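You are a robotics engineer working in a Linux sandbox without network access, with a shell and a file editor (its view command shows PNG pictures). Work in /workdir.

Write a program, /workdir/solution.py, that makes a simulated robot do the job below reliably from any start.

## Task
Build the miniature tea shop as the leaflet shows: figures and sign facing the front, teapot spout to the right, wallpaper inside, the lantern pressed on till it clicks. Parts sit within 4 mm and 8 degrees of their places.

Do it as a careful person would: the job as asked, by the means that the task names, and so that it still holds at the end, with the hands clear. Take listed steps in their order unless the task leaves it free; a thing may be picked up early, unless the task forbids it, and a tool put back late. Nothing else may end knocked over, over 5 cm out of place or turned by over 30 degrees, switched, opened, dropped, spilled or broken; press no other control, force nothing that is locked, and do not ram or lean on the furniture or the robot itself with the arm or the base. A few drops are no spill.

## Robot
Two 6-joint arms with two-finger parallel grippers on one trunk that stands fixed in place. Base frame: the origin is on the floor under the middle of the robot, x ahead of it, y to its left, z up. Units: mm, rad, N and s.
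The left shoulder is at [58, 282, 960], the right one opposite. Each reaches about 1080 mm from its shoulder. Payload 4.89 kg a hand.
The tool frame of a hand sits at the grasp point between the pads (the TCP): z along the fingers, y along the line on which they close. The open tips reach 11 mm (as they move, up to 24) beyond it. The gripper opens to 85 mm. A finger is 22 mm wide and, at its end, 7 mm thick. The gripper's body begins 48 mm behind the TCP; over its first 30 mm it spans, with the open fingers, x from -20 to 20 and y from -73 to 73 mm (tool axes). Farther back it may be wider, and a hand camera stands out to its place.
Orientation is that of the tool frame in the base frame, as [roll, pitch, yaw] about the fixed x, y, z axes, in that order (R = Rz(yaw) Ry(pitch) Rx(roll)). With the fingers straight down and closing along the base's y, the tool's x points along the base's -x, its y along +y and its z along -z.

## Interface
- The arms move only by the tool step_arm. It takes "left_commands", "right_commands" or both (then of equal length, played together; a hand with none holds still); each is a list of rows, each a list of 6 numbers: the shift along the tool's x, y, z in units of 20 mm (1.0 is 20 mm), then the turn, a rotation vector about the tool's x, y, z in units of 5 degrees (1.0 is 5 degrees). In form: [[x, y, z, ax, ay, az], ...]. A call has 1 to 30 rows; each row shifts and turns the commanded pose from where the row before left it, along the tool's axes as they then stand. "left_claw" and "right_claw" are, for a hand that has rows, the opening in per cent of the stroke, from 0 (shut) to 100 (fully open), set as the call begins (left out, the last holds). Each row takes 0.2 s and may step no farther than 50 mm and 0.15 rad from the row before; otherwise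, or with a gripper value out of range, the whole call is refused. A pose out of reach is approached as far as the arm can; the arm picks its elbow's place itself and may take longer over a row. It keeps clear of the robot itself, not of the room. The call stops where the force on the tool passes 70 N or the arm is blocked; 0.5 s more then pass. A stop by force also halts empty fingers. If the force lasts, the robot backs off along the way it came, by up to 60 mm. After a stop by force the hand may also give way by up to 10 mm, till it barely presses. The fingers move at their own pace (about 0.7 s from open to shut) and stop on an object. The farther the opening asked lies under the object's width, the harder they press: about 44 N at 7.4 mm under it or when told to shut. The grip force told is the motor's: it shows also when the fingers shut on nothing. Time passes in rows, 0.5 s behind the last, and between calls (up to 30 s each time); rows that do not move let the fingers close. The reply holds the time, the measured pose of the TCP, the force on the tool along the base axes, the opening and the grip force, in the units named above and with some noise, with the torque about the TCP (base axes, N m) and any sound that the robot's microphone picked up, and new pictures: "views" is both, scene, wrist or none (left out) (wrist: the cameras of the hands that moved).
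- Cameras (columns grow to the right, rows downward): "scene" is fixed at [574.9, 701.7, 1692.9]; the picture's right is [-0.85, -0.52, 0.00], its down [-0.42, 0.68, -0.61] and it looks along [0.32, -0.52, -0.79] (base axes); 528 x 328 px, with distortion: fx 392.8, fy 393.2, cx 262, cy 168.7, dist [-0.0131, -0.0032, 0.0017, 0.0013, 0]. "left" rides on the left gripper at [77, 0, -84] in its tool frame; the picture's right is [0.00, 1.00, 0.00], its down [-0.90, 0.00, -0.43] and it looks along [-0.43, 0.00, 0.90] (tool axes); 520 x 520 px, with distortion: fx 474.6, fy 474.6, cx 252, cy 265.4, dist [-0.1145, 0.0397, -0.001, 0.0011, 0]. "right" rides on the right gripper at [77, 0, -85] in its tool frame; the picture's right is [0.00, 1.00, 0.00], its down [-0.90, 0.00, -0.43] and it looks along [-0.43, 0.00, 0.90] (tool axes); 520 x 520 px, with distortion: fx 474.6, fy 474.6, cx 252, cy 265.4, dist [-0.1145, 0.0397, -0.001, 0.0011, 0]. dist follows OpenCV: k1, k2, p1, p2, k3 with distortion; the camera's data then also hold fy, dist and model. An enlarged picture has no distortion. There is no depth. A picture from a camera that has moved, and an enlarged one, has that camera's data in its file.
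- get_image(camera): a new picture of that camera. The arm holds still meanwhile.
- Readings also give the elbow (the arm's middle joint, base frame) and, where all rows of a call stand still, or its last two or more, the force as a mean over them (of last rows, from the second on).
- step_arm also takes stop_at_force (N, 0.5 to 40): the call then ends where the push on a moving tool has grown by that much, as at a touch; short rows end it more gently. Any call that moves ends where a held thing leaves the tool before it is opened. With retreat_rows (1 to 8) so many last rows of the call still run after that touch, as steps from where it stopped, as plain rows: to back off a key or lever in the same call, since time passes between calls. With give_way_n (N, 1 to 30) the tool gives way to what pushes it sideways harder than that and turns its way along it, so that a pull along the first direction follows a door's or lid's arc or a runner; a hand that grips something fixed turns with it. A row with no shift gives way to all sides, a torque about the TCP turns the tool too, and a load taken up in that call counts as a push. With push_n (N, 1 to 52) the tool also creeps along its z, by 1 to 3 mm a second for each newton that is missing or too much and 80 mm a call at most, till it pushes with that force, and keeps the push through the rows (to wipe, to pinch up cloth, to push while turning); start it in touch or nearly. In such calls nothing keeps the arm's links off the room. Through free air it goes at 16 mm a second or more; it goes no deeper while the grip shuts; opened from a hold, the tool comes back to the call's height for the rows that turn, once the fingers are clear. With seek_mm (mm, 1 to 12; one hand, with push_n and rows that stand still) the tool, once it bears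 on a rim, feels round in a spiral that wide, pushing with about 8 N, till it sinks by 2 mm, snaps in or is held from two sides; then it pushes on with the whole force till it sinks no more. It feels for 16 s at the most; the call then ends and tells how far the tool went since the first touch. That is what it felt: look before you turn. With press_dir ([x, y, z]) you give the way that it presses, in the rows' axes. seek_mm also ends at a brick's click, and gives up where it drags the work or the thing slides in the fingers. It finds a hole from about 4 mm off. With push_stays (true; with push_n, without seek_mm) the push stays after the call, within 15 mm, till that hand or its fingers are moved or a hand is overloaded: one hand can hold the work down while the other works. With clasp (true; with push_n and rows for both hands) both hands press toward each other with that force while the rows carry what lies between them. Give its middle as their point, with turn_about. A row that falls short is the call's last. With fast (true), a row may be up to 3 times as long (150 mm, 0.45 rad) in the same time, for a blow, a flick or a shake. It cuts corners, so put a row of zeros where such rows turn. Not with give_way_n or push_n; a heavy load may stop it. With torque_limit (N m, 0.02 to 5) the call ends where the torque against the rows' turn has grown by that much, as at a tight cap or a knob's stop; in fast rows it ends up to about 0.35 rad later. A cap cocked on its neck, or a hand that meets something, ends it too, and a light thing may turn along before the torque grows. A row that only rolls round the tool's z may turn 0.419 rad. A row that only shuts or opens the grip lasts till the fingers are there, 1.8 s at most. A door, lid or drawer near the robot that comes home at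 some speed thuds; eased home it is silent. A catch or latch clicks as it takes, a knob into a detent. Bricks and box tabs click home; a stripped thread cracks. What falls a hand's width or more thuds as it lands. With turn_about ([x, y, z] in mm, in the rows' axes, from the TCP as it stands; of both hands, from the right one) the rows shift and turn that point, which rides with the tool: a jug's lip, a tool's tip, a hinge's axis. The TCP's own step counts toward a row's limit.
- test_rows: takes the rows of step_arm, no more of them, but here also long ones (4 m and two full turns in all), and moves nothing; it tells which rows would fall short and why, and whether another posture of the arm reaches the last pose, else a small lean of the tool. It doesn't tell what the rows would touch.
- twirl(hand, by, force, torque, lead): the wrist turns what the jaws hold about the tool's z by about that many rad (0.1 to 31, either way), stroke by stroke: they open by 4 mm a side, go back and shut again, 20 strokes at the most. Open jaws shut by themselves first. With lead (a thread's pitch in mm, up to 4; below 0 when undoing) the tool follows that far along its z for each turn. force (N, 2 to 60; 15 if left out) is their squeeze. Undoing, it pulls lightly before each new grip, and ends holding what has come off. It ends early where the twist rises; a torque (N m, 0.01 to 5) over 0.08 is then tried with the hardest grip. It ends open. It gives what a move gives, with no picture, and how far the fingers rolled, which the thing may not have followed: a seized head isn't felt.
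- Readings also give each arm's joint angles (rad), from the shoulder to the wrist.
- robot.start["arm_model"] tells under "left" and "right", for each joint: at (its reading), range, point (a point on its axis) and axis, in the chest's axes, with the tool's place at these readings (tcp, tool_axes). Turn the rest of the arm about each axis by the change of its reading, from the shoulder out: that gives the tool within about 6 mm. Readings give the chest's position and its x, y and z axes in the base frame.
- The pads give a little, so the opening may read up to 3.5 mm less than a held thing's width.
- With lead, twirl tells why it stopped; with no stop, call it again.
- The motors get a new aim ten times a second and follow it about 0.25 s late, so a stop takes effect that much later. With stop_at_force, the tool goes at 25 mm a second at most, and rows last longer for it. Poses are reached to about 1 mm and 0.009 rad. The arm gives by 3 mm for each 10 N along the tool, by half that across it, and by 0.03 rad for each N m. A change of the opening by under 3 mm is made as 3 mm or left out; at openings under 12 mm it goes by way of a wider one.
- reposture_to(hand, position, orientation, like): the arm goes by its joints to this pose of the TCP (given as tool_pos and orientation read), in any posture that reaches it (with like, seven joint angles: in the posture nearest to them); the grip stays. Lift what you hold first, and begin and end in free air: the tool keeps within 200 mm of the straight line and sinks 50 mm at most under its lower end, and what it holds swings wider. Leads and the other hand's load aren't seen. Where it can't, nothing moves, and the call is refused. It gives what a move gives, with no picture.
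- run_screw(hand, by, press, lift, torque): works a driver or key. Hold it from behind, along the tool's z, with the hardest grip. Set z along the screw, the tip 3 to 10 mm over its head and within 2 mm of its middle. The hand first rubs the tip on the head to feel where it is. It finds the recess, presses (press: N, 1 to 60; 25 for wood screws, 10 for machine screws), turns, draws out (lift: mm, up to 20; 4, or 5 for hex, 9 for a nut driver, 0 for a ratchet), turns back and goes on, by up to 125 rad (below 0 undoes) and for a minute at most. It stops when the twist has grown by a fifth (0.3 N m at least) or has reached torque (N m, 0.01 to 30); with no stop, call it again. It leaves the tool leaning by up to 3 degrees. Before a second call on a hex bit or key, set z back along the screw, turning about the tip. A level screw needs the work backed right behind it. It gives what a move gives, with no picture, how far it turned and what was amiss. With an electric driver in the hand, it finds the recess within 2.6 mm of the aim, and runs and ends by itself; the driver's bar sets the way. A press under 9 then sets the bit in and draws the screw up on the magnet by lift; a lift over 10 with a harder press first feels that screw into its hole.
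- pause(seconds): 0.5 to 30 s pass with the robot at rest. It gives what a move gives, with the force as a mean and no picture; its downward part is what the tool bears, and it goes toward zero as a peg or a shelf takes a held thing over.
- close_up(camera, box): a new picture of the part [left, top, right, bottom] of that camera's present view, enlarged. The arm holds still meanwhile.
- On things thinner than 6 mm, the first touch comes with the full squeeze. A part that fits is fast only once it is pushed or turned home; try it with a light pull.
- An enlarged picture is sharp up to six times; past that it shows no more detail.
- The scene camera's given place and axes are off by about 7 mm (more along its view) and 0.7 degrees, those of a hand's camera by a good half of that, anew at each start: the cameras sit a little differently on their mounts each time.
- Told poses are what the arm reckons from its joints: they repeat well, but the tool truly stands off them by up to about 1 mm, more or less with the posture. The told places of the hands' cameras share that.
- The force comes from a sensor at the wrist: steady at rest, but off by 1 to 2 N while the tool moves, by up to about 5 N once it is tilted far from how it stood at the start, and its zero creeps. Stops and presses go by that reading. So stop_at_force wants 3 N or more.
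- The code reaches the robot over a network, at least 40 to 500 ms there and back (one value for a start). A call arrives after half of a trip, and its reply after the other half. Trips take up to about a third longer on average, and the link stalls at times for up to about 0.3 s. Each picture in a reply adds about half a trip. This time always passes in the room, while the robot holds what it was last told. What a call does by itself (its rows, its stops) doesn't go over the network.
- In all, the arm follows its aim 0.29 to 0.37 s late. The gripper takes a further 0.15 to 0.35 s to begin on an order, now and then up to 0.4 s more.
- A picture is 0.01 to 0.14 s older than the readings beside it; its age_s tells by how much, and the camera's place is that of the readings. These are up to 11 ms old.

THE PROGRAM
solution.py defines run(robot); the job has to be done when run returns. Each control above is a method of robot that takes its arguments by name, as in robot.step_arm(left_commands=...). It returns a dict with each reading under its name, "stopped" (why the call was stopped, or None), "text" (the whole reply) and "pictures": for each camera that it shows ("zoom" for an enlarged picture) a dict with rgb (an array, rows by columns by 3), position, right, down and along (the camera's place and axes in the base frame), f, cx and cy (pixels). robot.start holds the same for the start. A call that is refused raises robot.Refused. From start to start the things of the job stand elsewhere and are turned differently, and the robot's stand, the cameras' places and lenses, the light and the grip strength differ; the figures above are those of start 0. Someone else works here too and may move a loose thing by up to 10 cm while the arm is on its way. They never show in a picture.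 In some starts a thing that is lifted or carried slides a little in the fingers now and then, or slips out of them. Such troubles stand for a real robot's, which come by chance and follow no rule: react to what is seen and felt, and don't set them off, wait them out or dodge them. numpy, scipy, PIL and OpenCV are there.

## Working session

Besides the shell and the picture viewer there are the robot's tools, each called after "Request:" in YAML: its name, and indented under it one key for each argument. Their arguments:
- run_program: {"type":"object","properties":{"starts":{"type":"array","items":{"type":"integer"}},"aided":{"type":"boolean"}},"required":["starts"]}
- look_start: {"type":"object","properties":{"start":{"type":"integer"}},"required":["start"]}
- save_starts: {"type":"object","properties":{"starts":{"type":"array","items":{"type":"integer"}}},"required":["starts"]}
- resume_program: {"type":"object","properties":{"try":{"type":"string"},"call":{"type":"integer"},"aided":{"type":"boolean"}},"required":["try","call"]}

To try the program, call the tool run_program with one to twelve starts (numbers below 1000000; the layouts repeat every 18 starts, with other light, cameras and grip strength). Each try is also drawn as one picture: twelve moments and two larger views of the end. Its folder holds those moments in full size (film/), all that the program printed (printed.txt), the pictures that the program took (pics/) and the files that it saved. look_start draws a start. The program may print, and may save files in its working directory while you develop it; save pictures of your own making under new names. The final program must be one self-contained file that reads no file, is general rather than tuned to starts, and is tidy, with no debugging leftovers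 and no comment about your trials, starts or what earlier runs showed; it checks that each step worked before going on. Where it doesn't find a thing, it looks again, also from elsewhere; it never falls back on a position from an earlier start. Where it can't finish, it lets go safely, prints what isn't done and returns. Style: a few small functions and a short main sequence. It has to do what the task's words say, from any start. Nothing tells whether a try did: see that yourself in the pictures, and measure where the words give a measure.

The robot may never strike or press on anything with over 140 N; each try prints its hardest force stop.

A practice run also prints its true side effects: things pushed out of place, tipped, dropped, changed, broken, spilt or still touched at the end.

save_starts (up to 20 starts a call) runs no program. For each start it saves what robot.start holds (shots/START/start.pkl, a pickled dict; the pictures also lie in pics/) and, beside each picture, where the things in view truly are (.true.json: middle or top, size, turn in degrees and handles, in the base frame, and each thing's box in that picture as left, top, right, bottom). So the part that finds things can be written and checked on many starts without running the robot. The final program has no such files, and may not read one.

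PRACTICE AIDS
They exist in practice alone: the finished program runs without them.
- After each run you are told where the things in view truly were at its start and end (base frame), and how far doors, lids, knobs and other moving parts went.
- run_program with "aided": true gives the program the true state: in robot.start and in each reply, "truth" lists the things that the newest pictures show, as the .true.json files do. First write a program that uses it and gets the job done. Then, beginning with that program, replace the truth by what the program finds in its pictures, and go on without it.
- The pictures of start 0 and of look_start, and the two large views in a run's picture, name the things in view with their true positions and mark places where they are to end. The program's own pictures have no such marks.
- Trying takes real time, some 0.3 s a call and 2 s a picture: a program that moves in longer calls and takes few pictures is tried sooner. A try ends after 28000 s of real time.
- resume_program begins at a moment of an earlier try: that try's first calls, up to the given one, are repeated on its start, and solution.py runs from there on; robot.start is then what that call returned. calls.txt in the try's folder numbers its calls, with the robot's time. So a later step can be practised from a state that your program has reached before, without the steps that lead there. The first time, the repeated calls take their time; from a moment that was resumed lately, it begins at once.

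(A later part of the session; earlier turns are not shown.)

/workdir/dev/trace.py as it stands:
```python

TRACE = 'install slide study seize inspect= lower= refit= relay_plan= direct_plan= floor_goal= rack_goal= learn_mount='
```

View /workdir/tmp/a.png

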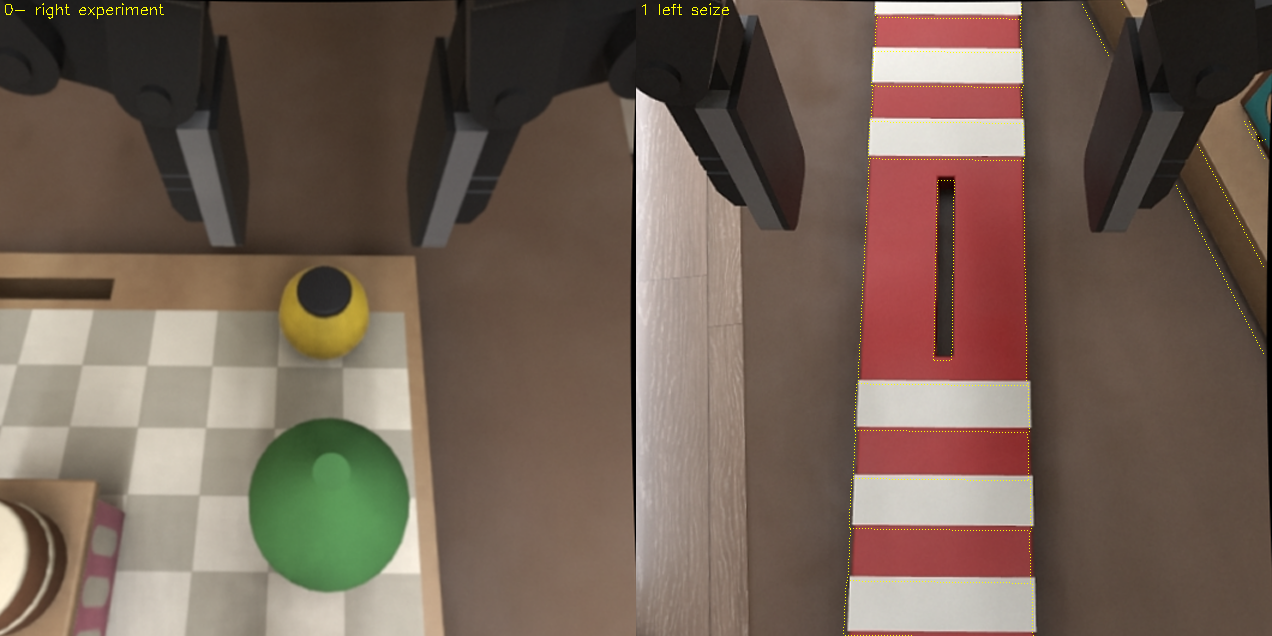

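```bash
cd /workdir && wc -l src/*.py dev/*.py && ls runs | tail -5 && cat dev/build.sh
```

```text
   73 src/00_head.py
  192 src/10_models.py
  188 src/20_vision.py
  108 src/25_search.py
  109 src/30_arm.py
  203 src/40_plan.py
  322 src/50_shop.py
   97 dev/debug.py
   30 dev/e1.py
   52 dev/geo.py
   23 dev/lay.py
   18 dev/leaf.py
   90 dev/lib0.py
  103 dev/lib1.py
   14 dev/mont.py
    8 dev/show.py
   15 dev/side.py
   46 dev/t.py
    9 dev/t1.py
   37 dev/t2.py
    9 dev/t3.py
   14 dev/t4.py
   24 dev/t5.py
   13 dev/t6.py
   12 dev/t7.py
   21 dev/t8.py
    2 dev/trace.py
 1832 total
011_start29
012_start31
013_start31
014_start31
015_start31
#!/bin/bash
# build.sh            -> final file;  build.sh dev [experiment.py] -> with the logging harness
cd /workdir; cat src/*.py > solution.py
if [ "$1" = dev ]; then cat dev/trace.py dev/debug.py $2 >> solution.py; fi
python -m py_compile solution.py
```

```bash
cd /workdir && cat src/00_head.py src/10_models.py
```

```text
"""Builds the miniature tea shop in the leaflet's order.

Every thing is a small model of coloured convex pieces, fitted to the edges in the hand cameras' pictures.
A planner picks the hand and the grip for each part from the arms' reach and the room around the fingers.
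Units are mm and degrees; a place is a 4 x 4 matrix; a thing's front is its -y side.
"""
from dataclasses import dataclass
from functools import lru_cache
from itertools import permutations, product

import cv2
import numpy as np
from scipy.ndimage import gaussian_filter1d
from scipy.optimize import least_squares
from scipy.spatial import ConvexHull
from scipy.spatial.transform import Rotation

TABLE = 740.0


class Trouble(Exception):
    """A step did not work."""


# ---------------------------------------------------------------- geometry

def place(x=0.0, y=0.0, z=0.0, yaw=0.0, pitch=0.0, roll=0.0):
    (ca, cb, cc), (sa, sb, sc) = (f(np.radians([yaw, pitch, roll])) for f in (np.cos, np.sin))
    return np.array([[ca * cb, ca * sb * sc - sa * cc, ca * sb * cc + sa * sc, x],
                     [sa * cb, sa * sb * sc + ca * cc, sa * sb * cc - ca * sc, y],
                     [-sb, cb * sc, cb * cc, z], [0, 0, 0, 1]])


def twist(six):
    """The place given by a shift and a rotation vector."""
    matrix = np.eye(4)
    matrix[:3, :3] = Rotation.from_rotvec(six[3:], degrees=True).as_matrix()
    matrix[:3, 3] = six[:3]
    return matrix


def untwist(matrix):
    return np.r_[matrix[:3, 3], Rotation.from_matrix(matrix[:3, :3]).as_rotvec(degrees=True)]


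def inv(matrix):
    return np.linalg.inv(matrix)


def apply(matrix, points):
    return np.asarray(points) @ matrix[:3, :3].T + matrix[:3, 3]


def raised(matrix, height):
    return place(z=height) @ matrix


def yaw_of(matrix):
    return np.degrees(np.arctan2(matrix[1, 0], matrix[0, 0]))


def upright(matrix, z):
    return place(*matrix[:2, 3], z, yaw_of(matrix))


def lean_of(matrix):
    return np.degrees(np.arccos(np.clip(matrix[2, 2], -1, 1)))


def wrap(angle, period=360):
    return (angle + period / 2) % period - period / 2


# ---------------------------------------------------------------- models of the things

COLOURS = dict(  # as they show where the table shows as given
    table=(110, 92, 78), white=(235, 234, 224), grey=(208, 204, 186), dim=(105, 98, 88), wood=(182, 153, 120),
    oak=(160, 130, 98), peg=(130, 97, 66), dark=(62, 48, 36), red=(160, 58, 56), maroon=(92, 35, 31),
    clay=(174, 103, 69), rust=(105, 64, 44), green=(78, 125, 76), leaf=(62, 99, 55), purple=(107, 81, 129),
    orange=(184, 108, 47), teal=(78, 138, 137), sky=(116, 160, 177), blue=(72, 94, 101), shelf=(42, 58, 61),
    yellow=(190, 165, 60), gold=(115, 82, 32), black=(50, 48, 47), pink=(140, 108, 112), cream=(214, 203, 178),
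    beige=(135, 128, 108), cocoa=(80, 58, 48), mint=(130, 152, 125), panel=(90, 70, 48))


@dataclass
class Piece:
    """A convex body, or with a normal a flat patch on the body listed before it."""
    colour: str
    points: np.ndarray
    normal: tuple = None


def ring(radius, z, x=0.0, y=0.0, count=32):
    angles = np.arange(count) * 2 * np.pi / count
    return np.c_[x + radius * np.cos(angles), y + radius * np.sin(angles), np.full(count, z)]


def lathe(colour, *profile, x=0.0, y=0.0, top=None):
    """A turned body from (radius, height) pairs; top is the colour of its level top, if that shows."""
    body = [Piece(colour, np.vstack([ring(r, z, x, y) for r, z in profile]))]
    return body + ([Piece(top, ring(*profile[-1], x, y), (0, 0, 1))] if top else [])


def ball(colour, x, y, z, radius, height=None):
    angles = np.radians(np.arange(-82.5, 90, 15))
    count = 32 if radius > 10 else 12
    return [Piece(colour, np.vstack([ring(radius * np.cos(a), z + (height or radius) * np.sin(a), x, y, count)
                                     for a in angles]))]


def patch(colour, xs, ys, zs, normal):
    return [Piece(colour, np.array(list(product(xs, ys, zs)), float), normal)]


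def block(colour, xs, ys, zs, top=None):
    return patch(colour, xs, ys, zs, None) + (patch(top, xs, ys, zs[1:], (0, 0, 1)) if top else [])


def rod(colour, start, end, radius):
    return [Piece(colour, np.vstack([ball(colour, *p, radius)[0].points[::3] for p in (start, end)]))]


def peg(x, y, z, top, colour='peg'):
    return lathe(colour, (4, z), (4, top - 2.2), (2.5, top), x=x, y=y)


def tab(colour, x, y, half, z, top, bevel=1.5):
    return [Piece(colour, np.array([(x + i * (half - cut), y + j * (4 - cut), h) for i in (-1, 1) for j in (-1, 1)
                                    for cut, h in ((0, z), (0, top - 2.2), (bevel, top))]))]


def figure(colour):
    pieces = lathe(colour, (13.5, 0), (15, 5), (14.7, 9), (12.5, 18), (9, 25))
    pieces += [Piece('beige', ring(7.5, 0)[:, [0, 2, 1]] + (0, -14.3, 11.5), (0, -1, 0))]
    for side in (-1, 1):
        pieces += rod(colour, (side * 11, -2, 20), (side * 14.5, -4, 11), 2.5) + ball(colour, side * 14.5, -4, 11, 3.4)
    return pieces


def round_head(colour):
    return (ball(colour, 0, 0, 38, 18, 16) + ball('white', 0, -16.5, 34, 3.2, 2.5) + ball('black', 0, -19, 35.5, 1.7)
            + ball('black', -7.3, -16, 41, 2.2))


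def wall(paper, half):
    front = (0, -1, 0)
    return (block('beige', (-half, half), (-4, 4), (0, 126), 'cream')
            + patch('panel', (1 - half, half - 1), (-4,), (15, 49.5), front)
            + patch(paper, (1 - half, half - 1), (-4,), (49.5, 125.5), front))


def floor_pieces():
    up = (0, 0, 1)
    pieces = block('dark', (-140, 140), (-95, 95), (-22, 0), 'wood')
    pieces += patch('white', (-118, 118), (-90, 74), (0,), up)
    xs, ys = np.linspace(-118, 118, 13), np.linspace(74, -90, 9)
    for i, j in product(range(12), range(8)):
        if (i + j) % 2 == 0:
            pieces += patch('grey', xs[i:i + 2], ys[j:j + 2], (0,), up)
    pieces += patch('dark', (-130.3, 130.3), (77.7, 86.3), (0,), up)
    for side in (-1, 1):
        pieces += patch('dark', (side * 121.7, side * 130.3), (7.7, 76.3), (0,), up)
    for x, y in ((-108, -60), (-62, -60), (-16, -60), (52, -64), (112, -64), (0, 52), (80, 54)):
        pieces += peg(x, y, 0, 9)
    return pieces + tab('peg', -78, 55, 12, 0, 9) + tab('peg', 0, 6, 20, 0, 9)


def awning_pieces():
    up = (0, 0, 1)
    pieces = block('maroon', (-138, 138), (-26, 26), (0, 10), 'red')
    for side in (-1, 1):
        for x in (38, 66, 94):
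            pieces += patch('white', (side * x, side * (x + 14)), (-26.4, 26.4), (10.3,), up)
            for y in (-1, 1):
                pieces += patch('dim', (side * x, side * (x + 14)), (y * 26.4,), (0, 10.3), (0, y, 0))
        pieces += patch('dark', (side * 121, side * 131), (-11, 11), (10,), up)
    return pieces + patch('dark', (-30.4, 30.4), (-2.8, 2.8), (10,), up)


def counter_pieces():
    pieces = block('pink', (-55, 55), (-14, 14), (0, 28)) + block('panel', (-58, 58), (-16, 16), (28, 31), 'wood')
    return pieces + peg(-38, 0, 31, 40) + peg(38, 0, 31, 40)


def frog_pieces():
    pieces = figure('green') + ball('green', 0, 0, 37, 18.3, 11)
    for side in (-1, 1):
        pieces += (ball('green', side * 9.2, -5, 50, 6) + ball('white', side * 9.2, -8, 50.7, 4.3)
                   + ball('black', side * 9.2, -11, 51, 2.2) + ball('green', side * 11.5, -11, 1, 6, 1.2))
    return pieces


MODELS = {
    'floor': floor_pieces(),
    'rack': block('dark', (-140, 140), (-80, 80), (-22, 0), 'oak'),
    'urn': lathe('gold', (15, 0), (15, 40), (11, 46), (2.5, 48)) + lathe('gold', (2.5, 48), (4, 54)),
    'cat': (figure('orange') + lathe('teal', (11.5, 21.5), (13, 23.5), (11.5, 25.5)) + round_head('orange')
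            + rod('teal', (4, -12.5, 22), (6, -16, 12), 1.8)
            + lathe('orange', (5.5, 48), (0.7, 60), x=-10.5) + lathe('orange', (5.5, 48), (0.7, 60), x=10.5)),
    'dresser': (block('blue', (-26, 26), (-12, 12), (0, 73), 'sky')
                + patch('shelf', (-23.5, 23.5), (-12,), (26, 70), (0, -1, 0))),
    'counter': counter_pieces(),
    'cake': (lathe('cocoa', (13, 0), (13, 7.5)) + lathe('beige', (13.1, 7.5), (13.1, 9)) +
             lathe('cocoa', (13, 9), (13, 17)) + lathe('beige', (13, 17), (13, 18.3), top='cream')
             + ball('red', 0, 0, 21, 3.4)),
    'teapot': (lathe('teal', (10.5, 0), (12, 11), (10.7, 17), (6, 21), (2, 22)) + lathe('teal', (2, 22), (3, 26))
               + rod('teal', (-11, 0, 16), (-17.3, 0, 15.5), 1.4) + rod('teal', (-17.5, 0, 15), (-17.5, 0, 7), 1.4)
               + rod('teal', (-11, 0, 6), (-17.3, 0, 6.5), 1.4)
               + rod('teal', (11, 0, 8), (15.5, 0, 12.5), 1.7) + rod('teal', (15.5, 0, 12.5), (18, 0, 19.5), 1.7)),
    'stool': lathe('maroon', (13, 0), (13, 16.5), (12, 18), top='red') + peg(0, 0, 18, 27),
    'table': (lathe('dim', (14, 0), (14, 10), (6, 14)) + lathe('dim', (6, 14), (5, 28))
              + lathe('dim', (22, 28), (22, 36), top='white')),
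    'rabbit': (figure('purple') + round_head('purple') + ball('black', 7.3, -16, 41, 2.2)
               + ball('purple', -7.3, 0, 60.5, 4.4, 10) + ball('cocoa', 7.3, 0, 60.5, 4.4, 10)),
    'frog': frog_pieces(),
    'lamp post': (lathe('black', (14, 0), (14, 10), (6, 15)) + lathe('black', (6, 15), (5.3, 63))
                  + lathe('black', (5.3, 63), (8.3, 66)) + peg(0, 0, 66, 75, 'black')),
    'plant pot': (lathe('rust', (12, 0), (14.3, 18)) + lathe('rust', (16, 18), (16, 22), top='clay')
                  + peg(0, 0, 22, 41, 'rust')),
    'lantern': (lathe('yellow', (9, 0), (13, 5), (14, 11), (12.7, 19), (8, 25))
                + lathe('black', (8, 25), (8, 28))),
    'bush': lathe('leaf', (14, 0), (17, 5), (17, 9), (16, 20), (9.5, 34), (3, 44)),
    'long wall': wall('mint', 130) + patch('black', (-21, 21), (-4,), (82, 113), (0, -1, 0)),
    'short wall': (wall('pink', 34) + [Piece('cocoa', ring(20, 0)[:, [0, 2, 1]] + (0, -4, 87.5), (0, -1, 0)),
                                       Piece('sky', ring(17, 0)[:, [0, 2, 1]] + (0, -4, 87.5), (0, -1, 0))]
                   + tab('cream', 0, 0, 10, 126, 136, 2.2)),
    'awning': awning_pieces(),
    'sign': (block('cocoa', (-30, 30), (-2.5, 2.5), (0, 12))
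             + block('cocoa', (-45, 45), (-2.5, 2.5), (12, 44), 'peg')
             + patch('teal', (-42.3, -17), (-2.5,), (14, 42.3), (0, -1, 0))
             + patch('dim', (-17, 42.3), (-2.5,), (14, 42.3), (0, -1, 0))),
}


SLOT = 12.0  # how deep the walls and the sign stand in their slots
RACKED = [('long wall', 0, 60), ('short wall', -70, 0), ('short wall', 70, 0), ('sign', 0, -60)]
SUNK = {kind: [Piece(p.colour, np.maximum(p.points, (-np.inf, -np.inf, SLOT)), p.normal) for p in MODELS[kind]]
        for kind, _, _ in RACKED}
MODELS['full rack'] = MODELS['rack'] + [Piece(p.colour, p.points + (x, y, -SLOT), p.normal)
                                        for kind, x, y in RACKED for p in SUNK[kind]]
FOOT = {'floor': -22, 'rack': -22, 'full rack': -22}  # where the origin is not at the foot
SYMMETRY = {kind: 0 for kind in MODELS}  # the least turn that leaves a thing as it was
SYMMETRY.update({kind: 360 for kind in ('floor', 'rack', 'full rack', 'cat', 'dresser', 'teapot', 'rabbit', 'frog',
                                        'long wall', 'short wall', 'sign')}, counter=180, awning=180)
TOPS = {  # what shows from above: colours, height, and radius or half length and half width
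    'floor': (('white', 'grey', 'wood'), 22, 140, 95), 'rack': (('oak',), 22, 140, 80),
    'full rack': (('cream',), 136, 130, 4),
    'awning': (('red', 'white'), 10, 138, 26), 'counter': (('wood',), 31, 58, 16), 'dresser': (('sky',), 73, 26, 12),
    'urn': (('gold', 'yellow'), 30, 16), 'cat': (('orange',), 36, 18), 'cake': (('cream',), 18, 13),
    'teapot': (('teal',), 12, 12), 'stool': (('red', 'maroon'), 16, 13), 'table': (('white',), 36, 22),
    'rabbit': (('purple',), 36, 18), 'frog': (('green',), 34, 18), 'lamp post': (('black',), 10, 14),
    'plant pot': (('clay',), 22, 16), 'lantern': (('yellow', 'black'), 14, 14), 'bush': (('leaf',), 15, 17)}


@dataclass(eq=False)
class Thing:
    kind: str
    at: np.ndarray
    sunk: bool = False

    @property
    def pieces(self):
        return (SUNK if self.sunk else MODELS)[self.kind]
```

```bash
cd /workdir && cat src/20_vision.py src/25_search.py
```

```text
# ---------------------------------------------------------------- vision

SIDE = 580  # of a straightened picture, px
AREA, CELL = ((560, 1180), (-700, 760)), 3.0  # the part of the table that is searched, and the search grid
CONVINCING = 0.25  # the least merit of a fit that counts as a sighting


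def tone(rgb):
    """Two hues and the brightness, as logarithms, so that light and colour cast only add to them."""
    logs = np.log(np.asarray(rgb, np.float32) + 8)
    return logs @ np.float32([[1, 0, 0.13], [-1, -1, 0.13], [0, 1, 0.13]])


TONES = {name: tone(rgb) for name, rgb in COLOURS.items()}


def tip_reach(opening):
    """How far the finger tips stand beyond the TCP."""
    return np.sqrt(57 ** 2 - (opening / 2 - 5) ** 2) - 32.5


def finger_pieces(opening):
    half, tip = opening / 2, tip_reach(opening)
    pieces = []
    for side in (-1, 1):
        pieces += block('black', (-11, 11), (side * half, side * (half + 7.5)), (tip - 60, tip))
        pieces += block('black', (-8, 8), (side * half, side * (half + 14)), (tip - 60, tip - 5))
        pieces += block('black', (-15, 15), (side * half, side * (half + 33)), (tip - 60, tip - 40))
    return pieces


class Eye:
    """What is learnt about a hand's camera: how it sits on its mount, and its colour cast."""

    def __init__(self):
        self.mount, self.cast = np.eye(4), np.zeros(3, np.float32)


class View:
    """A hand camera's picture without its distortion, with the places of the camera and the fingers."""

    def __init__(self, picture, eye, tool, opening):
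        self.f = picture['f']
        lens = np.array([[self.f, 0, picture['cx']], [0, picture['fy'], picture['cy']], [0, 0, 1]])
        ideal = np.array([[self.f, 0, SIDE / 2], [0, self.f, SIDE / 2], [0, 0, 1]])
        u, v = cv2.initUndistortRectifyMap(lens, np.array(picture['dist'], float), None, ideal, (SIDE, SIDE),
                                           cv2.CV_32FC1)
        height, width = picture['rgb'].shape[:2]
        self.rgb = cv2.remap(picture['rgb'].astype(np.float32), u, v, cv2.INTER_LINEAR)
        self.shown = (u > 1) & (v > 1) & (u < width - 2) & (v < height - 2)
        self.raw_tones = tone(cv2.GaussianBlur(self.rgb, (0, 0), 0.8))
        self.told = np.eye(4)
        self.told[:3] = np.c_[picture['right'], picture['down'], picture['along'], picture['position']]
        self.eye, self.tool, self.fingers = eye, tool, finger_pieces(opening)

    @property
    def camera(self):
        return self.told @ self.eye.mount

    def project(self, points, camera=None):
        camera = self.camera if camera is None else camera
        local = (np.asarray(points) - camera[:3, 3]) @ camera[:3, :3]
        return local[..., :2] / np.maximum(local[..., 2:], 1e-3) * self.f + SIDE / 2, local[..., 2]


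def outlines(view, pieces, at, layer=0):
    """For each piece in view: its rank in painting, its outline in the picture and in space, and its tone."""
    camera = view.camera
    eye, result, rank = camera[:3, 3], [], (layer, 0)
    for piece in pieces:
        points = apply(at, piece.points)
        if piece.normal is None:
            distances = np.linalg.norm(points - eye, axis=1)
            rank = (layer, -(distances.max() if len(points) == 8 else distances.mean()))  # boxes bear other pieces
        elif at[:3, :3] @ piece.normal @ (eye - points[0]) <= 0:
            continue
        pixels, depth = view.project(points, camera)
        if depth.min() > 10 and (pixels.max(0) > 0).all() and (pixels.min(0) < SIDE).all():
            hull = cv2.convexHull(pixels.astype(np.float32), returnPoints=False)[:, 0]
            result.append((rank, pixels[hull], points[hull], depth[hull],
                           TONES[piece.colour]))
    return result


def scenery(view, things, behind=False):
    """Outlines of the fingers and of the things; behind tells that the fingers hide nothing that is sought."""
    result = outlines(view, view.fingers, view.tool, -1 if behind else 1)
    for thing in things:
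        result += outlines(view, thing.pieces, thing.at)
    return result


def paint(shapes):
    """A picture that holds the number of the foremost shape, or -1 for the table; and the tones by number."""
    labels = np.full((SIDE, SIDE), -1, np.int32)
    for i in sorted(range(len(shapes)), key=lambda i: shapes[i][0]):
        cv2.fillConvexPoly(labels, np.round(np.clip(shapes[i][1], -2e4, 2e4) * 16).astype(np.int32), i, shift=4)
    return labels, np.array([shape[4] for shape in shapes] + [TONES['table']])


def edge_marks(view, own, others):
    """Points on the visible edges of the own shapes, the edges' normals and the steps in tone across them."""
    labels, tones = paint(own + others)
    labels[~view.shown] = -2
    ends = [np.vstack([np.roll(np.c_[s[1], s[2], s[3], np.full(len(s[3]), i)], shift, 0) for i, s in enumerate(own)])
            for shift in (0, -1)]
    along = ends[1][:, :2] - ends[0][:, :2]
    length = np.linalg.norm(along, axis=1) + 1e-9
    run = np.cumsum(length)
    spots = np.arange(1, run[-1], max(2.5, run[-1] / 2500))
    edge = np.searchsorted(run, spots)
    a, b, part = ends[0][edge], ends[1][edge], ((run[edge] - spots) / length[edge])[:, None]
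    pixels = a[:, :2] * part + b[:, :2] * (1 - part)
    near = part / a[:, 5:6] / (part / a[:, 5:6] + (1 - part) / b[:, 5:6])
    points = a[:, 2:5] * near + b[:, 2:5] * (1 - near)
    normals = along[edge, ::-1] * (1, -1) / length[edge, None]
    inner, outer = (labels[tuple(np.clip(np.round(pixels + k * normals), 0, SIDE - 1).astype(int).T[::-1])]
                    for k in (-1.2, 2))
    steps = tones[inner] - tones[outer]
    keep = ((inner == a[:, 6]) & (outer > -2) & (np.linalg.norm(steps, axis=1) > 0.05)
            & (np.abs(pixels - SIDE / 2) < SIDE / 2 - 3).all(1))
    return points[keep], pixels[keep], normals[keep], steps[keep]


def edge_offsets(view, pixels, normals, steps, reach):
    """How far along each normal the picture has an edge of the expected kind; nan where it has none."""
    offsets = np.arange(-reach - 3, reach + 4)
    lines = pixels[:, None] + offsets[:, None] * normals[:, None]
    across = (normals[:, ::-1] * (1, -1))[:, None]
    rgb = sum(cv2.remap(view.rgb, (lines + k * across).astype(np.float32), None, cv2.INTER_LINEAR)
              for k in (-1, 0, 1)) / 3
    slope = np.linalg.norm(gaussian_filter1d(rgb, 0.9, axis=1, order=1, mode='nearest'), axis=2)
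    tones = tone(rgb)
    seen = tones[:, 1:-5] - tones[:, 5:-1]
    size = np.linalg.norm(steps, axis=1)[:, None]
    agreement = np.einsum('nkc,nc->nk', seen, steps) / size
    likeness = agreement / (np.linalg.norm(seen, axis=2) + 1e-6)
    before, here, after = slope[:, 2:-4], slope[:, 3:-3], slope[:, 4:-2]
    good = (here >= before) & (here > after) & (here > 1.2) & (likeness > 0.5) & (agreement > 0.2 * size)
    merit = good * np.minimum(agreement / size, 1) * likeness * np.exp(-0.7 * (offsets[3:-3] / reach) ** 2)
    best = (np.arange(len(pixels)), merit.argmax(1))
    fine = 0.5 * (before - after)[best] / np.minimum((before - 2 * here + after)[best], -1e-6)
    return np.where(merit[best] > 0, offsets[3:-3][best[1]] + fine, np.nan)


def match_edges(view, pieces, at, others, reach):
    """Model points, normals and the picture's edge points that belong to them; and how many were sought."""
    own = outlines(view, pieces, at)
    marks = edge_marks(view, own, others) if own else [[]]
    if not len(marks[0]):
        return np.zeros((0, 3)), np.zeros((0, 2)), np.zeros((0, 2)), 0
    points, pixels, normals, steps = marks
    offsets = edge_offsets(view, pixels, normals, steps, reach)
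    hit = ~np.isnan(offsets)
    return apply(inv(at), points[hit]), normals[hit], (pixels + offsets[:, None] * normals)[hit], len(hit)


def misses(view, matches, at, camera=None):
    points, normals, found, _ = matches
    return ((view.project(apply(at, points), camera)[0] - found) * normals).sum(1)


def fit(sights, pieces, at, freedom, pivot=None, reaches=(10, 6, 3, 2)):
    """Moves a model onto the edges in the sights, pairs of a view and the other outlines in it.

    freedom tells how far it is likely to be off along and about the axes of pivot.
    Returns the place, the share of the model's edges that were found, and their number.
    """
    pivot, freedom = at if pivot is None else pivot, np.asarray(freedom, float)
    rest, change = inv(pivot) @ at, np.zeros(6)
    for reach in reaches:
        matches = [match_edges(view, pieces, pivot @ twist(change) @ rest, others, reach) for view, others in sights]

        def errors(six):
            moved = pivot @ twist(six) @ rest
            return np.concatenate([misses(view, m, moved) for (view, _), m in zip(sights, matches)])

        error = errors(change)
        slopes = np.array([(errors(change + 0.01 * unit) - error) / 0.01 for unit in np.eye(6)]).T * freedom
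        scaled, start = np.zeros(6), change / np.maximum(freedom, 1e-9)
        for width in np.array([1, 0.6, 0.4, 0.3, 0.25, 0.25]) * reach:
            weights = 0.25 / (width ** 2 + (error + slopes @ scaled) ** 2) ** 2 * width ** 2
            scaled = -np.linalg.solve(slopes.T * weights @ slopes + np.eye(6), slopes.T * weights @ error + start)
        change = change + scaled * freedom
    found = int((np.abs(errors(change)) < 1.2).sum())
    return pivot @ twist(change) @ rest, found / max(sum(m[3] for m in matches), 1), found


def colour_share(sights, pieces, at):
    """The share of a model's visible pixels that have about the expected colour."""
    agreement = [np.zeros(1)]
    for view, others in sights:
        own = outlines(view, pieces, at)
        labels, tones = paint(own + others)
        mine = (labels >= 0) & (labels < len(own)) & view.shown
        expected = tones[labels[mine]]
        play = 0.12 + 0.4 * np.linalg.norm(expected - TONES['table'], axis=1)
        agreement.append(np.exp(-((view.raw_tones[mine] - view.eye.cast - expected) ** 2).sum(1) / play ** 2))
    return np.concatenate(agreement).mean()


def fit_upright(sights, kind, at, play=10.0, reaches=(10, 6, 3, 2)):
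    """Fits a thing that stands on something level. Returns its place and the merit of the fit, 0 to 1."""
    turn = 0 if SYMMETRY[kind] == 0 else 1.5 * play
    at, share, count = fit(sights, MODELS[kind], at, (play, play, 0, 0, 0, turn), reaches=reaches)
    return at, share * colour_share(sights, MODELS[kind], at) * min(count / 25, 1)


def table_map(views, colours, height):
    """The table from above at this height: positive where the colours show, negative where the table does."""
    grid = np.array([[CELL, 0, AREA[0][0]], [0, CELL, AREA[1][0]], [0, 0, TABLE + height], [0, 0, 1]])
    size = tuple(int((high - low) / CELL) for low, high in AREA)
    total = 0
    for view in views:
        tones = view.raw_tones - view.eye.cast
        width = np.clip(0.6 * np.linalg.norm(TONES[colours[0]] - TONES['table']), 0.1, 0.3)
        likeness = [np.exp(-((tones - TONES[name]) ** 2).sum(2) / width ** 2) for name in ('table', *colours)]
        clear = cv2.erode((view.shown & (paint(scenery(view, []))[0] < 0)).astype(np.float32), np.ones((15, 15)))
        lens = np.array([[view.f, 0, SIDE / 2], [0, view.f, SIDE / 2], [0, 0, 1]])
        total += cv2.warpPerspective(np.dstack([(np.max(likeness[1:], 0) - likeness[0]) * clear, clear]),
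                                     lens @ inv(view.camera)[:3] @ grid, size,
                                     flags=cv2.INTER_LINEAR | cv2.WARP_INVERSE_MAP)
    return total[..., 0] / np.maximum(total[..., 1], 1)


def candidates(views, kind, count):
    """The likeliest places of a kind of thing, by the colour and the outline of its top."""
    colours, height, *half = TOPS[kind]
    evidence = table_map(views, colours, height)
    rim = 6 + half[0] / 15
    span = int((np.hypot(half[0], half[-1]) + rim) / CELL) + 2
    x, y = np.meshgrid(*[np.arange(-span, span + 1) * CELL] * 2)
    yaws, scores = np.arange(0, 180, 250 / half[0]) if len(half) == 2 else [0], []
    for yaw in yaws:
        c, s = np.cos(np.radians(yaw)), np.sin(np.radians(yaw))
        outside = (np.maximum(abs(c * x + s * y) - half[0], abs(c * y - s * x) - half[1]) if len(half) == 2
                   else np.hypot(x, y) - half[0])
        inner, outer = outside < 0, (outside >= 0) & (outside < rim)
        scores.append(cv2.filter2D(evidence, -1, inner / inner.sum() - 0.7 * outer / outer.sum(),
                                   borderType=cv2.BORDER_CONSTANT))
    best, which, places = np.max(scores, 0), np.argmax(scores, 0), []
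    for _ in range(count):
        row, column = np.unravel_index(best.argmax(), best.shape)
        places.append(place(AREA[0][0] + column * CELL, AREA[1][0] + row * CELL, TABLE - FOOT.get(kind, 0),
                            yaws[which[row, column]]))
        cv2.circle(best, (int(column), int(row)), int(max(half[-1] / 2, 25) / CELL), -9, -1)
    return places


def fit_any_way_round(sights, kind, at):
    """The best fit over the ways in which the thing may be turned."""
    turns = [0] if SYMMETRY[kind] < 360 else range(0, 360, 180 if len(TOPS[kind]) == 4 else 30)
    origin = place(y=-60 if kind == 'full rack' else 0)  # a full rack is spotted by its long wall
    return max((fit_upright(sights, kind, at @ place(yaw=turn) @ origin) for turn in turns), key=lambda f: f[1])


def detect(views, kinds, known):
    """Seeks one thing for each entry of kinds, apart from the known things. Returns those that it finds."""
    sights, fits, found = [(view, scenery(view, known)) for view in views], [], []
    for kind in sorted(set(kinds)):
        for at in candidates(views, kind, 2 + kinds.count(kind)):
            fits.append((kind, *fit_any_way_round(sights, kind, at)))
    for kind, at, merit in sorted(fits, key=lambda entry: -entry[2]):
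        taken = any(np.linalg.norm((thing.at - at)[:2, 3]) < 20 for thing in known + found)
        if merit > CONVINCING and not taken and sum(thing.kind == kind for thing in found) < kinds.count(kind):
            found.append(Thing(kind, at))
    return found


def learn_cast(eye, views):
    """The table fills most of these views, and its colour is known."""
    eye.cast = np.median(np.vstack([view.raw_tones[view.shown][::7] for view in views]), 0) - TONES['table']


def learn_mount(eye, views, floor):
    """Finds how the camera sits from views of the chequered floor. Returns the floor's place."""
    pieces, matched = MODELS['floor'], []
    for view in views:
        sights = [(view, scenery(view, []))]
        starts = [floor @ place(x, y) for x, y in product((-9, 0, 9), repeat=2)]
        at, share, _ = max((fit(sights, pieces, start, (8, 8, 5, 1, 1, 2)) for start in starts), key=lambda f: f[2])
        if share > 0.6:
            matched.append((view, match_edges(view, pieces, at, sights[0][1], 2)))
    if len(matched) < 3:
        raise Trouble('the floor does not show well enough to check the camera')

    def errors(values):
        at = floor @ place(*values[6:9], values[9])
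        return np.concatenate([misses(view, m, at, view.told @ twist(values[:6])) for view, m in matched]
                              + [values[:9] / (1, 1, 1, 0.2, 0.2, 0.2, 99, 99, 0.05)])

    values = least_squares(errors, least_squares(errors, np.zeros(10)).x, loss='soft_l1', f_scale=0.4).x
    eye.mount = twist(values[:6])
    return floor @ place(*values[6:8], 0, values[9])
```

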